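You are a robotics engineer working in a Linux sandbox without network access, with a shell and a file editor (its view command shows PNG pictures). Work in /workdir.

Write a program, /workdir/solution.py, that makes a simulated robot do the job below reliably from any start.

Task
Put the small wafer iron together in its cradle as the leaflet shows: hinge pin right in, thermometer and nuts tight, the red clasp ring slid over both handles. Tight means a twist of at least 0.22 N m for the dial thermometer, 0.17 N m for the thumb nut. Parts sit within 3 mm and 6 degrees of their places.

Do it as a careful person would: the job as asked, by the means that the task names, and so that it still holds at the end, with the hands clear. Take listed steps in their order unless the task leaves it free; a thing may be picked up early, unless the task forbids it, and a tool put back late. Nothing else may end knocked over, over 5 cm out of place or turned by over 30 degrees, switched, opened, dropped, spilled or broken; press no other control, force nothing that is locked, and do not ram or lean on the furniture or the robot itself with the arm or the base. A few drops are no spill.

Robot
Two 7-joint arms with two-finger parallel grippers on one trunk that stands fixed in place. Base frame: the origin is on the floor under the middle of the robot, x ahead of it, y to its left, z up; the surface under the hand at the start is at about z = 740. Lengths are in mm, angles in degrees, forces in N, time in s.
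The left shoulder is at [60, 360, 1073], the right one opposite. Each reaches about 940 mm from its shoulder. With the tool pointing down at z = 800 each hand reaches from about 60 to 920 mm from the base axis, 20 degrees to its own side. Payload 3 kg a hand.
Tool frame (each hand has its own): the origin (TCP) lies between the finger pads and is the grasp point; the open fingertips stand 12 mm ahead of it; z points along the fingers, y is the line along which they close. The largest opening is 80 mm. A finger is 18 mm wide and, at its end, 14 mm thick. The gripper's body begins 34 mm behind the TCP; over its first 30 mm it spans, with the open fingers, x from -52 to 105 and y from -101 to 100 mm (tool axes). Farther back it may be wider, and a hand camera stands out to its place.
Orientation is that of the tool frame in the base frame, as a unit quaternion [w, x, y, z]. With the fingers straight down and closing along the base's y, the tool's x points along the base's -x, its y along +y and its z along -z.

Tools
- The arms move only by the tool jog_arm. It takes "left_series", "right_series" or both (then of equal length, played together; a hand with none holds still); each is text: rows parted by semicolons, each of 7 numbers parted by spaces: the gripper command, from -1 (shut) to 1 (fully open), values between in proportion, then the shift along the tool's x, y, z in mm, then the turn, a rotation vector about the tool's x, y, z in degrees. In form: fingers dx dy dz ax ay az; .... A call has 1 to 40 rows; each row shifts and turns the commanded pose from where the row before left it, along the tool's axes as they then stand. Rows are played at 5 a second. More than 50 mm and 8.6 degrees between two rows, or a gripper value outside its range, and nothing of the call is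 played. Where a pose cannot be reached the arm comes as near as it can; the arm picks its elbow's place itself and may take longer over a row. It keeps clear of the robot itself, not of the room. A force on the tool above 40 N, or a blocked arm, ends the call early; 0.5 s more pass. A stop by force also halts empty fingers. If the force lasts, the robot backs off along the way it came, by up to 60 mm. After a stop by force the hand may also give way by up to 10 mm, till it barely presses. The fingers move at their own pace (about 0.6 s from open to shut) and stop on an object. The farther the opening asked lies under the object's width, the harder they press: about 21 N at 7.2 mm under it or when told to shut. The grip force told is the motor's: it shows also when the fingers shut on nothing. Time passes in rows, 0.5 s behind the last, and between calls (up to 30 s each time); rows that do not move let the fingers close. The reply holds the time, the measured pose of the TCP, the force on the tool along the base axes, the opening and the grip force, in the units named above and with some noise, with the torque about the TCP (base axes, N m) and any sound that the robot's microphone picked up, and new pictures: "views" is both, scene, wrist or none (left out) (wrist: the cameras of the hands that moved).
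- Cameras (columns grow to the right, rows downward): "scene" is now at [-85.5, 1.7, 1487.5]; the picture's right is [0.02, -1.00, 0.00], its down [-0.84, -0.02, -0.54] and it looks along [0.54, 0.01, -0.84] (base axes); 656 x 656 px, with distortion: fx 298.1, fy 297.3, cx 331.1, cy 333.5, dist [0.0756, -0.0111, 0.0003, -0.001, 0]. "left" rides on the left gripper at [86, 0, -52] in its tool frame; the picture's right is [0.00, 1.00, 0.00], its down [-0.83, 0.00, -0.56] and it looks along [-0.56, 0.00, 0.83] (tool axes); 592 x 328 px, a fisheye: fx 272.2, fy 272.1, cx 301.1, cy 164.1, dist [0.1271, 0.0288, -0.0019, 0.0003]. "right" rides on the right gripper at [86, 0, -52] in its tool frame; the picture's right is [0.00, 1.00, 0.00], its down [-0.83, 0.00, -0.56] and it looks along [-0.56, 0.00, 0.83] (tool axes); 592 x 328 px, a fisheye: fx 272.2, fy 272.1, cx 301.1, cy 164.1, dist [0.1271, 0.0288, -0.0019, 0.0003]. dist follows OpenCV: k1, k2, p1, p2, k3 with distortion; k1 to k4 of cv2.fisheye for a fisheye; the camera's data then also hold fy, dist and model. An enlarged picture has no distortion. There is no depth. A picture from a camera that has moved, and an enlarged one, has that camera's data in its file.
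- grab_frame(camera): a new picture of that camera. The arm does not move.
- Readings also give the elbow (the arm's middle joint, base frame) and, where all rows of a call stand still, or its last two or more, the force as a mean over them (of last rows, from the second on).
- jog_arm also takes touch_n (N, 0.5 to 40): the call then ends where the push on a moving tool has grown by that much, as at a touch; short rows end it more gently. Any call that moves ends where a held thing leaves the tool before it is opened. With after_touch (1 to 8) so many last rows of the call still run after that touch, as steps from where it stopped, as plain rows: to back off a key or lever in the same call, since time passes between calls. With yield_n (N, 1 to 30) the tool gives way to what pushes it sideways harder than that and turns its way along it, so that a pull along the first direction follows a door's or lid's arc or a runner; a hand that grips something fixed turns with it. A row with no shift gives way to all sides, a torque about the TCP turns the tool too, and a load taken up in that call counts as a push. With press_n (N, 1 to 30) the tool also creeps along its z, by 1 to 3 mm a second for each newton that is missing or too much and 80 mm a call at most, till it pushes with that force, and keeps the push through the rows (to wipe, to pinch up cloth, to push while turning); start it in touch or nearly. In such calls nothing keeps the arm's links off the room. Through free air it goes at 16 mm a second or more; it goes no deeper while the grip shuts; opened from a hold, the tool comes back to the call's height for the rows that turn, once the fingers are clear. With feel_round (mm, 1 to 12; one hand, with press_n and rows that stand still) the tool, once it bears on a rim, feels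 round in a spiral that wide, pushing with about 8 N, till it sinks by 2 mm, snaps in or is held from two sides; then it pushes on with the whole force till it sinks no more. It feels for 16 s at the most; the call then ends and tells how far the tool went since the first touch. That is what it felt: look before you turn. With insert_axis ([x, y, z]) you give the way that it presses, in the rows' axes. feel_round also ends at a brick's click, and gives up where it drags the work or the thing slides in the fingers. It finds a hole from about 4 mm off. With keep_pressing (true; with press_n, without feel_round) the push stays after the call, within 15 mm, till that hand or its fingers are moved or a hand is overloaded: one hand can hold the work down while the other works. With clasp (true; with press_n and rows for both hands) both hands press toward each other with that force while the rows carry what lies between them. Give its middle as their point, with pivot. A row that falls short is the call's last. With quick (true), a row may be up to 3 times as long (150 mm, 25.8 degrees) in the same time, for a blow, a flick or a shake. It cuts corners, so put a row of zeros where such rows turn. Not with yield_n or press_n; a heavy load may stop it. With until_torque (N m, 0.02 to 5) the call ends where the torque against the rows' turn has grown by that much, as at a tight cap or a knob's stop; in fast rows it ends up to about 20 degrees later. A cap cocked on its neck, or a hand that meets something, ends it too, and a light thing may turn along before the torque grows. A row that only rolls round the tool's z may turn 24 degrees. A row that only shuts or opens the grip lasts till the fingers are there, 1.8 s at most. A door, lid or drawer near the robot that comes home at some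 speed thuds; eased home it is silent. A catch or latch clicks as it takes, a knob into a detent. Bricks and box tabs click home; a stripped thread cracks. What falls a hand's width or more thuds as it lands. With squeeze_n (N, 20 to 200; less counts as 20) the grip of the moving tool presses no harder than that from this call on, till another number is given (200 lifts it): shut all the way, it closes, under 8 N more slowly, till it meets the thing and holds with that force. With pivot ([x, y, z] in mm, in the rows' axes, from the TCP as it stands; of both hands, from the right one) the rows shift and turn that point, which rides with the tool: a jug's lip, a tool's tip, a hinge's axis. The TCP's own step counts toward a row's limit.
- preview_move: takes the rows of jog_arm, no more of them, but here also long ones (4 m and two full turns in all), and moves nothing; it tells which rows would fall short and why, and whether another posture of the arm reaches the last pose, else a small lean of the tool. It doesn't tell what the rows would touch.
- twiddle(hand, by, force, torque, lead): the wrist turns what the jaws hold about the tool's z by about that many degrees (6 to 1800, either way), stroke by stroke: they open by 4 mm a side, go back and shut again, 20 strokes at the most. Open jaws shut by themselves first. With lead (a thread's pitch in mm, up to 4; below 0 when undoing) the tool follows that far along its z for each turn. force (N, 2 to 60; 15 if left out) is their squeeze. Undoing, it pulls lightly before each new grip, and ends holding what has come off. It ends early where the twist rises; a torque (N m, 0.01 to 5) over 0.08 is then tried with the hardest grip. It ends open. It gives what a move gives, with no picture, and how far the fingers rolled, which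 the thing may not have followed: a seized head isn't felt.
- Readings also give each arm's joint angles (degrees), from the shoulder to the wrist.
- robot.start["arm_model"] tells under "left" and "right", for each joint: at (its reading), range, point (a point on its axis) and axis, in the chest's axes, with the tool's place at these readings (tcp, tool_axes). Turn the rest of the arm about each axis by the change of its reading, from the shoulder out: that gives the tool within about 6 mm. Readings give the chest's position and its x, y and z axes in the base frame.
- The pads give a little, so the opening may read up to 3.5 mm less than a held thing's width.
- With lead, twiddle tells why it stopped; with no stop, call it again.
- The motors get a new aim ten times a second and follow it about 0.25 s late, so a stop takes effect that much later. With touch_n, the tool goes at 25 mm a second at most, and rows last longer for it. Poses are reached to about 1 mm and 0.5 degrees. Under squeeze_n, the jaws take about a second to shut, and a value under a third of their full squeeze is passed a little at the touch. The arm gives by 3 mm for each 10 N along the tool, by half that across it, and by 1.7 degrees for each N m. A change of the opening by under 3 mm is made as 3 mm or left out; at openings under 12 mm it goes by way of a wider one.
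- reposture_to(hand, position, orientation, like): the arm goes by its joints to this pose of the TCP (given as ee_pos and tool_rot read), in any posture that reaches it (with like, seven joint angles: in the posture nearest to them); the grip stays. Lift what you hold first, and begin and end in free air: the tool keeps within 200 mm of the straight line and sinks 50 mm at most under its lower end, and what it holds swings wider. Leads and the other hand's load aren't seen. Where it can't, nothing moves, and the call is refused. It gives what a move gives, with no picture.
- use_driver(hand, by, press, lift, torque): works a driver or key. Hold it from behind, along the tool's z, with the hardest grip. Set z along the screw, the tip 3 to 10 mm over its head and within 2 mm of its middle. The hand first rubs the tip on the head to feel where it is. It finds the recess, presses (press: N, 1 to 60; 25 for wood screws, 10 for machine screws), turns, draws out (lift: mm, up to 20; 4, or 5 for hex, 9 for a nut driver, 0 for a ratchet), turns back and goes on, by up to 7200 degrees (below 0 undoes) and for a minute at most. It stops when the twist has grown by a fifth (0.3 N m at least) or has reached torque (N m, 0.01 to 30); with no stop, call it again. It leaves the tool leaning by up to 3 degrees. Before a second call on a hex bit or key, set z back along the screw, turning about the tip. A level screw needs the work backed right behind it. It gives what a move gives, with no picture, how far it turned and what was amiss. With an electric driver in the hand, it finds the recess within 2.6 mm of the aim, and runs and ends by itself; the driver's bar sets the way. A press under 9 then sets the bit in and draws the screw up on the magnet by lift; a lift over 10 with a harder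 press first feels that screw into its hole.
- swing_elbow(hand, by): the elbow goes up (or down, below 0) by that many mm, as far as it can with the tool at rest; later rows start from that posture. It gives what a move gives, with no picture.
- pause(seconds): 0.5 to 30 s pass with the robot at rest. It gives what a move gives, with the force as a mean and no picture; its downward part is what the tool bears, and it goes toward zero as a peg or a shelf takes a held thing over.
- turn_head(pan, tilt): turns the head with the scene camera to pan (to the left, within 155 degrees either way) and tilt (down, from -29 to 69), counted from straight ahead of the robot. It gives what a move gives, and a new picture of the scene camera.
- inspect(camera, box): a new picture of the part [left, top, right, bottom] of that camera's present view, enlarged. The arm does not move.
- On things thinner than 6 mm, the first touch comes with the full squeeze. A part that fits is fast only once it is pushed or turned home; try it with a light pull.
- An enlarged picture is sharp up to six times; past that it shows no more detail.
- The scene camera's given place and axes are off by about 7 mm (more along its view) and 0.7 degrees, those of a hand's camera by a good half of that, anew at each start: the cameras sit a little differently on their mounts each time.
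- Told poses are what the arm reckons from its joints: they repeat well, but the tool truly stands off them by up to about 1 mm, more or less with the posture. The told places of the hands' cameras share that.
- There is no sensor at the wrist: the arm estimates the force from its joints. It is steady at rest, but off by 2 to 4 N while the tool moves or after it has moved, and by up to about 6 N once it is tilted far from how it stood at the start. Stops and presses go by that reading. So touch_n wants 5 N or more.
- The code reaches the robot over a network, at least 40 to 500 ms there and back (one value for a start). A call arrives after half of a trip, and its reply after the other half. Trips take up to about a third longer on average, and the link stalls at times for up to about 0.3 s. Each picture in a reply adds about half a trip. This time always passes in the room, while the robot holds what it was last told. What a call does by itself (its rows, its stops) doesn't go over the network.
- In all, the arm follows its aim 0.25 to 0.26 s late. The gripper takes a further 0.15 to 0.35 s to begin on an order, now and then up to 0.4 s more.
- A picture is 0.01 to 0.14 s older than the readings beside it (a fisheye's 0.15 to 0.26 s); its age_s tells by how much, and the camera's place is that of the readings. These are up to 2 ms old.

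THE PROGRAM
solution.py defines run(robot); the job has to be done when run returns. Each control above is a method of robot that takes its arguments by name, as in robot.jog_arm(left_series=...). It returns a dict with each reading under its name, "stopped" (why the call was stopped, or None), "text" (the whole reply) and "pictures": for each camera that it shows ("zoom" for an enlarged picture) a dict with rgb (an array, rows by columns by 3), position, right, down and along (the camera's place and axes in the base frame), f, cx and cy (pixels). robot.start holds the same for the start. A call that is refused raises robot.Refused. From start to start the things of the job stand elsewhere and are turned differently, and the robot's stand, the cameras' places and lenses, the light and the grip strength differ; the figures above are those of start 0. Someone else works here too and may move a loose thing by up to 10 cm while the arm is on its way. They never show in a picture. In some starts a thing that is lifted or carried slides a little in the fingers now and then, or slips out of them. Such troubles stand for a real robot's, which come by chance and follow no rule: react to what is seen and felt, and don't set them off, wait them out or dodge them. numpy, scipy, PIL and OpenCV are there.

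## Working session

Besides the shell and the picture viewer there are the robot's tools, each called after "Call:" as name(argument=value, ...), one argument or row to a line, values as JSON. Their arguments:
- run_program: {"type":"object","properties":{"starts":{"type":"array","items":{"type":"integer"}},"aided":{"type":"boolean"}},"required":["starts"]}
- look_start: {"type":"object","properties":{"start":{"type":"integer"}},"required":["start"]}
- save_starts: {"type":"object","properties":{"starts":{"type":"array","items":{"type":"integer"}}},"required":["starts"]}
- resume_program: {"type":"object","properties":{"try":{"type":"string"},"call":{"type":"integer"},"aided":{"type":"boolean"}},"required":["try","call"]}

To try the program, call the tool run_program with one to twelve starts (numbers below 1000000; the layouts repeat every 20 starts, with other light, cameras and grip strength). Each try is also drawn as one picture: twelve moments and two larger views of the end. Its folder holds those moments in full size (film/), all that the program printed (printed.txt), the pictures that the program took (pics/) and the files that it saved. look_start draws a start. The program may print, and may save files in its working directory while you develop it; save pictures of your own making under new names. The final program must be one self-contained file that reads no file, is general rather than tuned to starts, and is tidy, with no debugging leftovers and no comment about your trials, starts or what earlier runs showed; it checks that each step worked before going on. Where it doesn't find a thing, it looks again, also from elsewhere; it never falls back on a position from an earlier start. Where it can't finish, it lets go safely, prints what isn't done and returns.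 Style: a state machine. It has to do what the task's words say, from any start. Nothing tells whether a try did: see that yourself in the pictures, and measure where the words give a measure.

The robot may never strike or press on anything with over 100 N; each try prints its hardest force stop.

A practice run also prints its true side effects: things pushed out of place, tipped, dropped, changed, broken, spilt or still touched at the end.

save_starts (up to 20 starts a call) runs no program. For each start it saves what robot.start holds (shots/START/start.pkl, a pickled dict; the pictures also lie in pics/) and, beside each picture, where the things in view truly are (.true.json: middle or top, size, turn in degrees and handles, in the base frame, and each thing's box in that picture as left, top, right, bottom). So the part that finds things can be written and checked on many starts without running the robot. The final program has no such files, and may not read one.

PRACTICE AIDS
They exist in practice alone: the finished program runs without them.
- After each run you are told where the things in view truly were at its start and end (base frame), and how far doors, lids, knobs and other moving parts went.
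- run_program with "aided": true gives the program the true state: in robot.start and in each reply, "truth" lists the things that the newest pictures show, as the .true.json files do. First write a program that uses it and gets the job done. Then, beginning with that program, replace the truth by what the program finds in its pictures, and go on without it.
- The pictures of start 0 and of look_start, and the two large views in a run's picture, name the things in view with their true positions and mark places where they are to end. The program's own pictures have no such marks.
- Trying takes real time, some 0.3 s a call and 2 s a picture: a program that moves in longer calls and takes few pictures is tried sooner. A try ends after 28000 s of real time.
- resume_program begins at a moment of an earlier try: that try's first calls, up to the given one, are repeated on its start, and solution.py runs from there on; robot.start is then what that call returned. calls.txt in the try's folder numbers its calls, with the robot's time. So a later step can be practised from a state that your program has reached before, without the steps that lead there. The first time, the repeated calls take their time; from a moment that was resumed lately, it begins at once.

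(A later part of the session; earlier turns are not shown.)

Call:
run_program(
  starts=[209,210,213,214,215,216,217,219],
  aided=true,
)

```text
start 209: the program ran to its end; ended at 1778 s after 739 calls; force stops 0; side effects: none; picture: runs/050_start209/film.png
truly, at the start (base frame, mm): upper baking plate middle [459.0, 324.0, 766.0], turned -95.0 degrees; hinge pin middle [446.0, -75.0, 756.0], turned -87.0 degrees; heat cover middle [664.0, 363.0, 751.0], turned 90.0 degrees; handle grip middle [760.0, -276.0, 747.0], turned 114.0 degrees; clasp ring middle [545.0, -365.0, 754.0], turned -32.0 degrees; heat spacer middle [670.0, -107.0, 745.0], turned 171.0 degrees; heat spacer middle [421.0, 61.0, 745.0], turned -75.0 degrees; dial thermometer middle [735.0, -159.0, 752.0], turned 90.0 degrees; thumb nut middle [471.0, -160.0, 754.0], turned 105.0 degrees; thumb nut middle [514.0, -201.0, 754.0], turned -75.0 degrees; small iron lower half middle [642.0, 95.0, 779.0], turned -90.0 degrees; iron parts board middle [452.0, -140.0, 746.0], turned -87.0 degrees
truly, at the end (base frame, mm): upper baking plate middle [642.0, 95.0, 801.0], turned -90.0 degrees; hinge pin middle [636.0, 271.0, 784.0], turned 91.0 degrees; heat cover middle [642.0, 177.0, 799.0], turned 76.0 degrees; handle grip middle [642.0, 2.0, 805.0], turned 90.0 degrees; clasp ring middle [641.0, -65.0, 778.0], turned 91.0 degrees; heat spacer middle [642.0, -28.0, 793.0], turned -57.0 degrees; dial thermometer middle [641.0, 177.0, 822.0], turned -146.0 degrees; thumb nut middle [642.0, -28.0, 818.0], turned -73.0 degrees; thumb nut middle [642.0, 32.0, 818.0], turned -71.0 degrees; gas knob middle [421.0, 735.0, 768.0], turned -90.0 degrees; knob rest middle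 [427.0, 735.0, 746.0], turned -90.0 degrees; take-home box left back ear middle [439.0, -724.0, 741.0], turned to 0.0 degrees (shut 90.0, open 0.0); burner cap middle [462.0, 635.0, 748.0], turned -90.0 degrees; take-home box left lid wing middle [449.0, -617.0, 741.0], turned to 0.0 degrees (shut 90.0, open 0.0); burner cup middle [517.0, 705.0, 766.0], turned -90.0 degrees; take-home box left side middle [439.0, -832.0, 741.0], turned to 0.0 degrees (shut 90.0, open 0.0)
truly, parts that move: take-home box left back ear turns from 90 (shut) to 0 (open) degrees: 0 at the start, 0 to 0 on the way, 0 at the end; take-home box left lid wing turns from 90 (shut) to 0 (open) degrees: 0 at the start, 0 to 0 on the way, 0 at the end; take-home box left side turns from 90 (shut) to 0 (open) degrees: 0 at the start, 0 to 0 on the way, 0 at the end; take-home box back wall turns from 90 (shut) to 0 (open) degrees: -0 at the start, -0 to -0 on the way, -0 at the end; take-home box lid turns from 90 (shut) to 0 (open) degrees: 0 at the start, 0 to 0 on the way, 0 at the end; take-home box lid flap turns from 90 (shut) to 0 (open) degrees: 0 at the start, 0 to 0 on the way, 0 at the end; take-home box right lid wing turns from 90 (shut) to 0 (open) degrees: 0 at the start, 0 to 0 on the way, 0 at the end
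DROP hinge pin [518.  87. 860.]
[92] carry: the part has slipped out of its hold
DROP heat cover [667. 289. 861.]
[145] carry: the part has slipped out of its hold
[195] grasp: the thermometer has been moved
DROP thermometer [708. -75. 837.]
[221] carry: the part has slipped out of its hold
DROP spacer [ 669. -107.  860.]
[294] carry: the part has slipped out of its hold
DROP spacer [485.  34. 860.]
[348] carry: the part has slipped out of its hold
DROP handle grip [ 689. -102.  860.]
[404] carry: the part has slipped out of its hold
DROP thumb nut [607.  -3. 848.]
[457] carry: the part has slipped out of its hold
DROP thumb nut [564.  -4. 783.]
[529] grasp: the part has slipped out of its hold
DROP clasp ring [ 575. -275.  798.]
[693] carry: the part has slipped out of its hold
The wafer iron is put together.

start 210: the program ran to its end; ended at 1443 s after 679 calls; force stops 0; side effects: none; picture: runs/050_start210/film.png
truly, at the start (base frame, mm): upper baking plate middle [519.0, 160.0, 766.0], turned -90.0 degrees; hinge pin middle [497.0, -168.0, 756.0], turned -85.0 degrees; heat cover middle [731.0, 300.0, 751.0], turned -75.0 degrees; handle grip middle [667.0, -369.0, 747.0], turned 163.0 degrees; clasp ring middle [410.0, -306.0, 747.0], turned 172.0 degrees; heat spacer middle [518.0, -92.0, 745.0], turned -112.0 degrees; heat spacer middle [572.0, -295.0, 753.0], turned 163.0 degrees; dial thermometer middle [638.0, -270.0, 752.0], turned -115.0 degrees; thumb nut middle [518.0, -274.0, 754.0], turned 62.0 degrees; thumb nut middle [532.0, -325.0, 754.0], turned -100.0 degrees; iron parts board middle [506.0, -233.0, 746.0], turned -85.0 degrees; small iron lower half middle [692.0, -5.0, 779.0], turned -90.0 degrees; take-home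 box lid flap middle [602.0, -622.0, 741.0], turned to 0.0 degrees (shut 90.0, open 0.0)
truly, at the end (base frame, mm): upper baking plate middle [692.0, -5.0, 801.0], turned -90.0 degrees; hinge pin middle [686.0, 171.0, 784.0], turned 2.0 degrees; heat cover middle [693.0, 77.0, 799.0], turned -106.0 degrees; handle grip middle [692.0, -98.0, 805.0], turned -90.0 degrees; clasp ring middle [691.0, -166.0, 778.0], turned -90.0 degrees; heat spacer middle [692.0, -128.0, 793.0], turned 110.0 degrees; heat spacer middle [692.0, -67.0, 793.0], turned 164.0 degrees; dial thermometer middle [692.0, 77.0, 822.0], turned -67.0 degrees; thumb nut middle [692.0, -128.0, 818.0], turned 92.0 degrees; thumb nut middle [692.0, -68.0, 818.0], turned -68.0 degrees; gas knob middle [471.0, 635.0, 768.0], turned -90.0 degrees; knob rest middle [477.0, 635.0, 746.0], turned -90.0 degrees; take-home box left lid wing middle [499.0, -717.0, 741.0], turned to 0.0 degrees (shut 90.0, open 0.0); take-home box left back ear middle [489.0, -824.0, 741.0], turned to 0.0 degrees (shut 90.0, open 0.0); burner cup middle [567.0, 605.0, 766.0], turned -90.0 degrees; burner cap middle [512.0, 535.0, 748.0], turned -90.0 degrees
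truly, parts that move: take-home box lid flap turns from 90 (shut) to 0 (open) degrees: 0 at the start, 0 to 0 on the way, 0 at the end; take-home box left lid wing turns from 90 (shut) to 0 (open) degrees: 0 at the start, 0 to 0 on the way, 0 at the end; take-home box left back ear turns from 90 (shut) to 0 (open) degrees: 0 at the start, 0 to 0 on the way, 0 at the end; take-home box left side turns from 90 (shut) to 0 (open) degrees: 0 at the start, 0 to 0 on the way, 0 at the end; take-home box lid turns from 90 (shut) to 0 (open) degrees: 0 at the start, 0 to 0 on the way, 0 at the end; take-home box right lid wing turns from 90 (shut) to 0 (open) degrees: 0 at the start, 0 to 0 on the way, 0 at the end
DROP upper plate [596. 181. 860.]
[62] carry: the part has slipped out of its hold
DROP hinge pin [529. -71. 860.]
[122] carry: the part has slipped out of its hold
DROP heat cover [732. 299. 860.]
[180] carry: the part has slipped out of its hold
DROP thermometer [ 656. -157.  890.]
[239] carry: the part has slipped out of its hold
DROP spacer [ 595. -255.  860.]
[319] carry: the part has slipped out of its hold
DROP spacer [ 677. -125.  860.]
[376] carry: the part has slipped out of its hold
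DROP handle grip [ 667. -368.  860.]
[432] carry: the part has slipped out of its hold
DROP thumb nut [ 635. -162.  860.]
[484] carry: the part has slipped out of its hold
DROP thumb nut [ 518. -274.  788.]
[556] grasp: the part has slipped out of its hold
DROP clasp ring [ 497. -280.  808.]
[639] carry: the part has slipped out of its hold
The wafer iron is put together.

start 213: the program ran to its end; ended at 1686 s after 750 calls; force stops 0; side effects: none; picture: runs/050_start213/film.png
truly, at the start (base frame, mm): upper baking plate middle [531.0, 185.0, 766.0], turned -90.0 degrees; hinge pin middle [526.0, -121.0, 756.0], turned -89.0 degrees; heat cover middle [734.0, 421.0, 751.0], turned 17.0 degrees; handle grip middle [777.0, -293.0, 747.0], turned -179.0 degrees; clasp ring middle [593.0, -422.0, 754.0], turned -3.0 degrees; heat spacer middle [457.0, -33.0, 745.0], turned 78.0 degrees; heat spacer middle [484.0, -359.0, 745.0], turned 63.0 degrees; dial thermometer middle [755.0, -225.0, 752.0], turned 159.0 degrees; thumb nut middle [546.0, -197.0, 754.0], turned -134.0 degrees; thumb nut middle [577.0, -248.0, 754.0], turned -89.0 degrees; iron parts board middle [529.0, -186.0, 746.0], turned -89.0 degrees; small iron lower half middle [692.0, 45.0, 779.0], turned -90.0 degrees
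truly, at the end (base frame, mm): upper baking plate middle [692.0, 44.0, 801.0], turned -90.0 degrees; hinge pin middle [688.0, 220.0, 784.0], turned -91.0 degrees; heat cover middle [692.0, 126.0, 799.0], turned -1.0 degrees; handle grip middle [691.0, -49.0, 805.0], turned -90.0 degrees; clasp ring middle [691.0, -117.0, 778.0], turned 89.0 degrees; heat spacer middle [691.0, -79.0, 793.0], turned 64.0 degrees; heat spacer middle [691.0, -19.0, 793.0], turned 93.0 degrees; dial thermometer middle [693.0, 126.0, 822.0], turned -176.0 degrees; thumb nut middle [692.0, -19.0, 818.0], turned -133.0 degrees; thumb nut middle [691.0, -79.0, 818.0], turned -38.0 degrees; gas knob middle [471.0, 685.0, 768.0], turned -90.0 degrees; knob rest middle [477.0, 685.0, 746.0], turned -90.0 degrees; take-home box left lid wing middle [499.0, -667.0, 741.0], turned to 0.0 degrees (shut 90.0, open 0.0); take-home box left back ear middle [489.0, -774.0, 741.0], turned to 0.0 degrees (shut 90.0, open 0.0); burner cap middle [512.0, 585.0, 748.0], turned -90.0 degrees; burner cup middle [567.0, 655.0, 766.0], turned -90.0 degrees
truly, parts that move: take-home box left lid wing turns from 90 (shut) to 0 (open) degrees: 0 at the start, 0 to 0 on the way, 0 at the end; take-home box left back ear turns from 90 (shut) to 0 (open) degrees: 0 at the start, 0 to 0 on the way, 0 at the end; take-home box left side turns from 90 (shut) to 0 (open) degrees: 0 at the start, 0 to 0 on the way, 0 at the end; take-home box lid turns from 90 (shut) to 0 (open) degrees: 0 at the start, 0 to 0 on the way, 0 at the end; take-home box back wall turns from 90 (shut) to 0 (open) degrees: -0 at the start, -0 to -0 on the way, -0 at the end; take-home box lid flap turns from 90 (shut) to 0 (open) degrees: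 0 at the start, 0 to 0 on the way, 0 at the end; take-home box right lid wing turns from 90 (shut) to 0 (open) degrees: 0 at the start, 0 to 0 on the way, 0 at the end
DROP upper plate [570. 239. 860.]
[62] carry: the part has slipped out of its hold
[75] search: the upper plate is lost
DROP hinge pin [ 496. -122.  788.]
[127] grasp: the part has slipped out of its hold
[177] grasp: the heat cover has been moved
DROP heat cover [758. 357. 861.]
[203] carry: the part has slipped out of its hold
DROP thermometer [634.  56. 828.]
[280] carry: the part has slipped out of its hold
DROP spacer [ 483. -360.  860.]
[357] carry: the part has slipped out of its hold
DROP spacer [456. -34. 840.]
[410] carry: the part has slipped out of its hold
DROP handle grip [ 749. -209.  860.]
[463] carry: the part has slipped out of its hold
DROP thumb nut [ 545. -197.  860.]
[520] carry: the part has slipped out of its hold
DROP thumb nut [ 638. -154.  829.]
[595] carry: the part has slipped out of its hold
DROP clasp ring [ 587. -421.  786.]
[681] grasp: the part has slipped out of its hold
[706] carry: the part has slipped out of its hold
The wafer iron is put together.

start 214: the program ran to its end; ended at 375 s after 272 calls; force stops 0; side effects: none; picture: runs/050_start214/film.png
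truly, at the start (base frame, mm): upper baking plate middle [413.0, 116.0, 766.0], turned 93.0 degrees; hinge pin middle [449.0, -315.0, 756.0], turned -89.0 degrees; heat cover middle [651.0, 149.0, 751.0], turned 147.0 degrees; handle grip middle [705.0, -429.0, 747.0], turned -11.0 degrees; clasp ring middle [384.0, -462.0, 762.0], turned -75.0 degrees; heat spacer middle [539.0, -160.0, 745.0], turned 102.0 degrees; heat spacer middle [528.0, -457.0, 753.0], turned -46.0 degrees; dial thermometer middle [637.0, -345.0, 752.0], turned 111.0 degrees; thumb nut middle [493.0, -368.0, 754.0], turned -76.0 degrees; thumb nut middle [473.0, -473.0, 754.0], turned -111.0 degrees; iron parts board middle [453.0, -380.0, 746.0], turned -89.0 degrees; small iron lower half middle [642.0, -105.0, 779.0], turned -90.0 degrees; leaflet middle [915.0, -112.0, 873.0], turned -85.0 degrees
truly, at the end (base frame, mm): upper baking plate middle [643.0, -107.0, 801.0], turned -89.0 degrees; hinge pin middle [557.0, -175.0, 746.0], turned 120.0 degrees; heat cover middle [651.0, 149.0, 751.0], turned 147.0 degrees; handle grip middle [705.0, -429.0, 747.0], turned -11.0 degrees; clasp ring middle [384.0, -462.0, 762.0], turned -75.0 degrees; heat spacer middle [539.0, -158.0, 745.0], turned 102.0 degrees; heat spacer middle [528.0, -457.0, 753.0], turned -46.0 degrees; dial thermometer middle [637.0, -345.0, 752.0], turned 111.0 degrees; thumb nut middle [493.0, -368.0, 754.0], turned -76.0 degrees; thumb nut middle [473.0, -473.0, 754.0], turned -111.0 degrees; small iron lower half middle [642.0, -105.0, 779.0], turned -90.0 degrees; iron parts board middle [453.0, -380.0, 746.0], turned -89.0 degrees; gas knob middle [421.0, 535.0, 768.0], turned -90.0 degrees; leaflet middle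 [915.0, -112.0, 873.0], turned -85.0 degrees; knob rest middle [427.0, 535.0, 746.0], turned -90.0 degrees; burner cup middle [517.0, 505.0, 766.0], turned -90.0 degrees
truly, parts that move: take-home box left lid wing turns from 90 (shut) to 0 (open) degrees: 0 at the start, 0 to 0 on the way, 0 at the end; take-home box lid flap turns from 90 (shut) to 0 (open) degrees: 0 at the start, 0 to 0 on the way, 0 at the end; take-home box left back ear turns from 90 (shut) to 0 (open) degrees: 0 at the start, 0 to 0 on the way, 0 at the end; take-home box lid turns from 90 (shut) to 0 (open) degrees: 0 at the start, 0 to 0 on the way, 0 at the end
DROP upper plate [417.  34. 860.]
[64] carry: the part has slipped out of its hold
[87] grasp: the part has slipped out of its hold
DROP hinge pin [ 514. -143.  860.]
[143] carry: the part has slipped out of its hold
[168] carry: the part has slipped out of its hold
[184] measure: no hand can take the hinge pin
[200] measure: no hand can take the hinge pin
[214] measure: no hand can take the hinge pin
[228] measure: no hand can take the hinge pin
[242] measure: no hand can take the hinge pin
[258] measure: no hand can take the hinge pin
[272] measure: no hand can take the hinge pin
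dev stop 272

start 215: the program ran to its end; ended at 1599 s after 682 calls; force stops 0; side effects: none; picture: runs/050_start215/film.png
truly, at the start (base frame, mm): upper baking plate middle [417.0, 190.0, 766.0], turned -105.0 degrees; hinge pin middle [462.0, -186.0, 756.0], turned -88.0 degrees; heat cover middle [699.0, 252.0, 751.0], turned -68.0 degrees; handle grip middle [609.0, -381.0, 747.0], turned -97.0 degrees; clasp ring middle [414.0, -432.0, 754.0], turned 19.0 degrees; heat spacer middle [798.0, -386.0, 745.0], turned 1.0 degrees; heat spacer middle [536.0, -274.0, 753.0], turned 158.0 degrees; dial thermometer middle [712.0, -331.0, 752.0], turned 79.0 degrees; thumb nut middle [497.0, -254.0, 754.0], turned -88.0 degrees; thumb nut middle [525.0, -362.0, 750.0], turned 158.0 degrees; iron parts board middle [467.0, -251.0, 746.0], turned -88.0 degrees; small iron lower half middle [642.0, -55.0, 779.0], turned -90.0 degrees; leaflet middle [875.0, -74.0, 873.0], turned -93.0 degrees; pan support middle [632.0, 527.0, 775.0], turned -90.0 degrees; pan support middle [592.0, 527.0, 775.0], turned -90.0 degrees; pan support middle [672.0, 527.0, 775.0], turned -90.0 degrees
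truly, at the end (base frame, mm): upper baking plate middle [642.0, -55.0, 801.0], turned -90.0 degrees; hinge pin middle [636.0, 121.0, 784.0], turned 90.0 degrees; heat cover middle [643.0, 27.0, 799.0], turned -90.0 degrees; handle grip middle [641.0, -148.0, 805.0], turned -90.0 degrees; clasp ring middle [641.0, -216.0, 778.0], turned 89.0 degrees; heat spacer middle [641.0, -118.0, 793.0], turned 65.0 degrees; heat spacer middle [641.0, -178.0, 793.0], turned 124.0 degrees; dial thermometer middle [642.0, 27.0, 822.0], turned 90.0 degrees; thumb nut middle [642.0, -118.0, 818.0], turned -101.0 degrees; thumb nut middle [641.0, -178.0, 818.0], turned 171.0 degrees; gas knob middle [421.0, 585.0, 768.0], turned -90.0 degrees; take-home box left lid wing middle [449.0, -767.0, 741.0], turned to 0.0 degrees (shut 90.0, open 0.0); knob rest middle [427.0, 585.0, 746.0], turned -90.0 degrees; take-home box left back ear middle [439.0, -874.0, 741.0], turned to 0.0 degrees (shut 90.0, open 0.0); burner cup middle [517.0, 555.0, 766.0], turned -90.0 degrees; take-home box lid flap middle [552.0, -672.0, 741.0], turned to 0.0 degrees (shut 90.0, open 0.0)
truly, parts that move: take-home box left lid wing turns from 90 (shut) to 0 (open) degrees: 0 at the start, 0 to 0 on the way, 0 at the end; take-home box left back ear turns from 90 (shut) to 0 (open) degrees: 0 at the start, 0 to 0 on the way, 0 at the end; take-home box lid flap turns from 90 (shut) to 0 (open) degrees: 0 at the start, 0 to 0 on the way, 0 at the end; take-home box lid turns from 90 (shut) to 0 (open) degrees: 0 at the start, 0 to 0 on the way, 0 at the end
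DROP upper plate [558. 148. 860.]
[62] carry: the part has slipped out of its hold
DROP hinge pin [526. -42. 860.]
[119] carry: the part has slipped out of its hold
DROP heat cover [684. 130. 862.]
[174] carry: the part has slipped out of its hold
DROP thermometer [ 707. -308.  860.]
[231] carry: the part has slipped out of its hold
DROP spacer [ 727. -264.  860.]
[309] carry: the part has slipped out of its hold
DROP spacer [ 548. -263.  860.]
[365] carry: the part has slipped out of its hold
DROP handle grip [ 627. -264.  860.]
[417] carry: the part has slipped out of its hold
DROP thumb nut [ 535. -346.  833.]
[474] carry: the part has slipped out of its hold
DROP thumb nut [ 586. -275.  823.]
[551] carry: the part has slipped out of its hold
DROP clasp ring [ 550. -327.  807.]
[637] carry: the part has slipped out of its hold
The wafer iron is put together.

start 216: the program ran to its end; ended at 1298 s after 632 calls; force stops 0; side effects: none; picture: runs/050_start216/film.png
truly, at the start (base frame, mm): upper baking plate middle [483.0, 225.0, 766.0], turned 79.0 degrees; hinge pin middle [524.0, -230.0, 756.0], turned -90.0 degrees; heat cover middle [687.0, 310.0, 751.0], turned 94.0 degrees; handle grip middle [531.0, -135.0, 747.0], turned 14.0 degrees; clasp ring middle [422.0, -380.0, 754.0], turned -71.0 degrees; heat spacer middle [564.0, -72.0, 745.0], turned 132.0 degrees; heat spacer middle [671.0, -388.0, 745.0], turned -150.0 degrees; dial thermometer middle [754.0, -353.0, 752.0], turned -31.0 degrees; thumb nut middle [557.0, -300.0, 754.0], turned -90.0 degrees; thumb nut middle [645.0, -343.0, 746.0], turned 86.0 degrees; iron parts board middle [527.0, -295.0, 746.0], turned -90.0 degrees; small iron lower half middle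 [692.0, -55.0, 779.0], turned -90.0 degrees
truly, at the end (base frame, mm): upper baking plate middle [695.0, -58.0, 801.0], turned -90.0 degrees; hinge pin middle [689.0, 119.0, 784.0], turned -91.0 degrees; heat cover middle [695.0, 24.0, 799.0], turned 63.0 degrees; handle grip middle [694.0, -150.0, 805.0], turned -91.0 degrees; clasp ring middle [422.0, -380.0, 754.0], turned -71.0 degrees; heat spacer middle [695.0, -120.0, 793.0], turned 117.0 degrees; heat spacer middle [694.0, -181.0, 793.0], turned -23.0 degrees; dial thermometer middle [695.0, 24.0, 822.0], turned -20.0 degrees; thumb nut middle [695.0, -121.0, 818.0], turned -131.0 degrees; thumb nut middle [675.0, -237.0, 752.0], turned 152.0 degrees; iron parts board middle [527.0, -295.0, 746.0], turned -90.0 degrees; small iron lower half middle [692.0, -56.0, 779.0], turned -91.0 degrees; leaflet middle [918.0, -113.0, 873.0], turned -93.0 degrees; gas knob middle [471.0, 585.0, 768.0], turned -90.0 degrees; knob rest middle [477.0, 585.0, 746.0], turned -90.0 degrees; burner cup middle [567.0, 555.0, 766.0], turned -90.0 degrees
truly, parts that move: take-home box left lid wing turns from 90 (shut) to 0 (open) degrees: 0 at the start, 0 to 0 on the way, 0 at the end; take-home box left back ear turns from 90 (shut) to 0 (open) degrees: 0 at the start, 0 to 0 on the way, 0 at the end; take-home box lid flap turns from 90 (shut) to 0 (open) degrees: 0 at the start, 0 to 0 on the way, 0 at the end; take-home box lid turns from 90 (shut) to 0 (open) degrees: 0 at the start, 0 to 0 on the way, 0 at the end; take-home box right lid wing turns from 90 (shut) to 0 (open) degrees: 0 at the start, 0 to 0 on the way, 0 at the end
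DROP hinge pin [ 494. -231.  860.]
[97] carry: the part has slipped out of its hold
DROP heat cover [689. 287. 860.]
[150] carry: the part has slipped out of its hold
DROP thermometer [ 747. -306.  861.]
[204] carry: the part has slipped out of its hold
DROP spacer [565. -73. 840.]
[277] carry: the part has slipped out of its hold
DROP spacer [ 670. -389.  860.]
[329] carry: the part has slipped out of its hold
DROP handle grip [ 531. -135.  779.]
[381] grasp: the part has slipped out of its hold
DROP thumb nut [ 557. -300.  788.]
[435] grasp: the part has slipped out of its hold
DROP thumb nut [ 682. -222.  841.]
[512] carry: the part has slipped out of its hold
[528] measure: no hand can take the thumb nut
[542] measure: no hand can take the thumb nut
[558] measure: no hand can take the thumb nut
[572] measure: no hand can take the thumb nut
[586] measure: no hand can take the thumb nut
[600] measure: no hand can take the thumb nut
[618] measure: no hand can take the thumb nut
[632] measure: no hand can take the thumb nut
dev stop 632

start 217: the program ran to its end; ended at 1228 s after 652 calls; force stops 0; side effects: none; picture: runs/050_start217/film.png
truly, at the start (base frame, mm): upper baking plate middle [415.0, 173.0, 766.0], turned -88.0 degrees; hinge pin middle [424.0, -123.0, 756.0], turned -95.0 degrees; heat cover middle [690.0, 332.0, 751.0], turned 6.0 degrees; handle grip middle [570.0, -257.0, 747.0], turned -87.0 degrees; clasp ring middle [363.0, -391.0, 754.0], turned -40.0 degrees; heat spacer middle [427.0, -91.0, 753.0], turned -2.0 degrees; heat spacer middle [470.0, -45.0, 745.0], turned -160.0 degrees; dial thermometer middle [660.0, -230.0, 752.0], turned 63.0 degrees; thumb nut middle [472.0, -201.0, 754.0], turned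 -68.0 degrees; thumb nut middle [469.0, -334.0, 746.0], turned -123.0 degrees; small iron lower half middle [592.0, 45.0, 779.0], turned -90.0 degrees; pan support middle [622.0, 627.0, 775.0], turned -90.0 degrees; pan support middle [582.0, 627.0, 775.0], turned -90.0 degrees; pan support middle [662.0, 627.0, 775.0], turned -90.0 degrees; pan support middle [542.0, 627.0, 775.0], turned -90.0 degrees; support rack middle [602.0, 620.0, 751.0], turned -90.0 degrees
truly, at the end (base frame, mm): upper baking plate middle [593.0, 44.0, 801.0], turned -90.0 degrees; hinge pin middle [589.0, 219.0, 784.0], turned 88.0 degrees; heat cover middle [593.0, 125.0, 799.0], turned -26.0 degrees; handle grip middle [570.0, -257.0, 747.0], turned -87.0 degrees; clasp ring middle [363.0, -391.0, 754.0], turned -40.0 degrees; heat spacer middle [593.0, -19.0, 793.0], turned 14.0 degrees; heat spacer middle [157.0, -62.0, 54.0], turned 43.0 degrees; dial thermometer middle [593.0, 126.0, 822.0], turned 114.0 degrees; thumb nut middle [472.0, -201.0, 754.0], turned -68.0 degrees; thumb nut middle [469.0, -334.0, 746.0], turned -123.0 degrees; leaflet middle [824.0, -34.0, 873.0], turned -91.0 degrees; small iron lower half middle [592.0, 45.0, 779.0], turned -91.0 degrees; iron parts board middle [421.0, -188.0, 746.0], turned -95.0 degrees; gas knob middle [371.0, 685.0, 768.0], turned -90.0 degrees; knob rest middle [377.0, 685.0, 746.0], turned -90.0 degrees; burner cup middle [467.0, 655.0, 766.0], turned -90.0 degrees
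truly, parts that move: take-home box left lid wing turns from 90 (shut) to 0 (open) degrees: 0 at the start, 0 to 0 on the way, 0 at the end; take-home box left back ear turns from 90 (shut) to 0 (open) degrees: 0 at the start, 0 to 0 on the way, 0 at the end; take-home box left side turns from 90 (shut) to 0 (open) degrees: 0 at the start, 0 to 0 on the way, 0 at the end; take-home box lid turns from 90 (shut) to 0 (open) degrees: 0 at the start, 0 to 0 on the way, 0 at the end; take-home box back wall turns from 90 (shut) to 0 (open) degrees: -0 at the start, -0 to -0 on the way, -0 at the end; take-home box lid flap turns from 90 (shut) to 0 (open) degrees: 0 at the start, 0 to 0 on the way, 0 at the end
DROP hinge pin [499.  72. 860.]
[89] carry: the part has slipped out of its hold
DROP heat cover [683. 310. 860.]
[142] carry: the part has slipped out of its hold
DROP thermometer [ 660. -232.  789.]
[202] grasp: the part has slipped out of its hold
DROP spacer [593. -21. 850.]
[274] carry: the part has slipped out of its hold
[287] search: the spacer is lost
[355] measure: the spacer is not where it was
[366] search: the spacer is lost
[414] measure: the spacer is not where it was
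[439] measure: the spacer is not where it was
[450] search: the spacer is lost
[492] measure: the spacer is not where it was
[503] search: the spacer is lost
[570] choose: the spacer is not in sight
[652] measure: the spacer is not where it was
dev stop 652

start 219: the program ran to its end; ended at 1874 s after 711 calls; force stops 0; side effects: none; picture: runs/050_start219/film.png
truly, at the start (base frame, mm): upper baking plate middle [378.0, 13.0, 766.0], turned -88.0 degrees; hinge pin middle [412.0, -278.0, 756.0], turned -93.0 degrees; heat cover middle [573.0, 210.0, 751.0], turned -54.0 degrees; handle grip middle [681.0, -463.0, 747.0], turned 90.0 degrees; clasp ring middle [413.0, -443.0, 762.0], turned 88.0 degrees; heat spacer middle [548.0, -271.0, 745.0], turned -45.0 degrees; heat spacer middle [476.0, -357.0, 753.0], turned 163.0 degrees; dial thermometer middle [599.0, -377.0, 752.0], turned -70.0 degrees; thumb nut middle [434.0, -370.0, 754.0], turned 23.0 degrees; thumb nut middle [454.0, -505.0, 746.0], turned 168.0 degrees; small iron lower half middle [592.0, -105.0, 779.0], turned -90.0 degrees; iron parts board middle [412.0, -343.0, 746.0], turned -93.0 degrees; leaflet middle [821.0, -78.0, 873.0], turned -78.0 degrees
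truly, at the end (base frame, mm): upper baking plate middle [592.0, -105.0, 801.0], turned -90.0 degrees; hinge pin middle [586.0, 71.0, 784.0], turned 88.0 degrees; heat cover middle [591.0, -24.0, 799.0], turned -40.0 degrees; handle grip middle [591.0, -198.0, 805.0], turned 90.0 degrees; clasp ring middle [592.0, -266.0, 778.0], turned 90.0 degrees; heat spacer middle [592.0, -168.0, 793.0], turned 179.0 degrees; heat spacer middle [591.0, -228.0, 793.0], turned -142.0 degrees; dial thermometer middle [591.0, -23.0, 822.0], turned -87.0 degrees; thumb nut middle [592.0, -228.0, 818.0], turned -20.0 degrees; thumb nut middle [592.0, -168.0, 818.0], turned -169.0 degrees; gas knob middle [371.0, 535.0, 768.0], turned -90.0 degrees; take-home box left lid wing middle [399.0, -817.0, 741.0], turned to 0.0 degrees (shut 90.0, open 0.0); knob rest middle [377.0, 535.0, 746.0], turned -90.0 degrees; take-home box lid flap middle [502.0, -722.0, 741.0], turned to 0.0 degrees (shut 90.0, open 0.0); burner cup middle [467.0, 505.0, 766.0], turned -90.0 degrees; take-home box lid middle [502.0, -820.0, 741.0], turned to 0.0 degrees (shut 90.0, open 0.0)
truly, parts that move: take-home box left lid wing turns from 90 (shut) to 0 (open) degrees: 0 at the start, 0 to 0 on the way, 0 at the end; take-home box lid flap turns from 90 (shut) to 0 (open) degrees: 0 at the start, 0 to 0 on the way, 0 at the end; take-home box lid turns from 90 (shut) to 0 (open) degrees: 0 at the start, 0 to 0 on the way, 0 at the end; take-home box left back ear turns from 90 (shut) to 0 (open) degrees: 0 at the start, 0 to 0 on the way, 0 at the end; take-home box back wall turns from 90 (shut) to 0 (open) degrees: -0 at the start, -0 to -0 on the way, -0 at the end; take-home box right lid wing turns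 from 90 (shut) to 0 (open) degrees: 0 at the start, 0 to 0 on the way, 0 at the end
DROP upper plate [544.  15. 860.]
[62] carry: the part has slipped out of its hold
[75] search: the upper plate is lost
DROP hinge pin [ 464. -132.  860.]
[135] carry: the part has slipped out of its hold
DROP heat cover [572. 211. 787.]
[186] grasp: the part has slipped out of its hold
DROP thermometer [ 598. -228.  890.]
[243] carry: the part has slipped out of its hold
DROP spacer [ 542. -274.  779.]
[337] grasp: the part has slipped out of its hold
DROP spacer [ 474. -358.  788.]
[394] grasp: the part has slipped out of its hold
DROP handle grip [ 661. -397.  860.]
[446] carry: the part has slipped out of its hold
DROP thumb nut [ 491. -416.  803.]
[503] carry: the part has slipped out of its hold
DROP thumb nut [ 484. -324.  812.]
[583] carry: the part has slipped out of its hold
DROP clasp ring [ 519. -367.  809.]
[668] carry: the part has slipped out of its hold
The wafer iron is put together.
```

```bash
cd /workdir && ls dev src 2>/dev/null | head -80 && cat dev/build.sh && wc -l dev/src/*.py src/*.py 2>/dev/null
```

```text
dev:
_resume.py
around.sh
ba.py
build.sh
c1.py
c12.py
c13.py
c14.py
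c15.py
c2.py
c3.py
c4.py
c5.py
c6.py
c7.py
c8.py
c9.py
cal.pkl
d1.py
d2.py
d3.py
d4.py
dimfit.py
dm.py
drops.py
e1.py
e2.py
e3.py
e4.py
e40.py
e41.py
e5.py
ed.py
explib.py
f1.py
f2.py
f3.py
fit0.py
g1.py
g2.py
g3.py
g4.py
g5.py
g6.py
g7.py
g8.py
h1.py
h2.py
h3.py
h4.py
h5.py
h6.py
k1.py
lg.sh
log.py
lower.pkl
m10.py
m11.py
m12.py
m13.py
m5.py
m6.py
m7.py
m8.py
m9.py
mock.py
mont.py
off.py
ofl.py
p1.py
r1.py
r2.py
resume.sh
s1.py
s2.py
s3.py
s4.py
s5.py
s6.py
#!/bin/bash
# usage: build.sh [extra files appended]
cd /workdir; cat src/*.py > solution.py; for f in "$@"; do echo >> solution.py; cat dev/$f >> solution.py; done
cat src/*.py > dev/sol.py
python3 -c "import ast;ast.parse(open('/workdir/solution.py').read())"
  108 src/10_geometry.py
  116 src/20_shapes.py
  170 src/30_models.py
  278 src/40_views.py
  223 src/50_arm.py
  183 src/60_plans.py
  115 src/70_bench.py
  629 src/80_job.py
 1822 total
```

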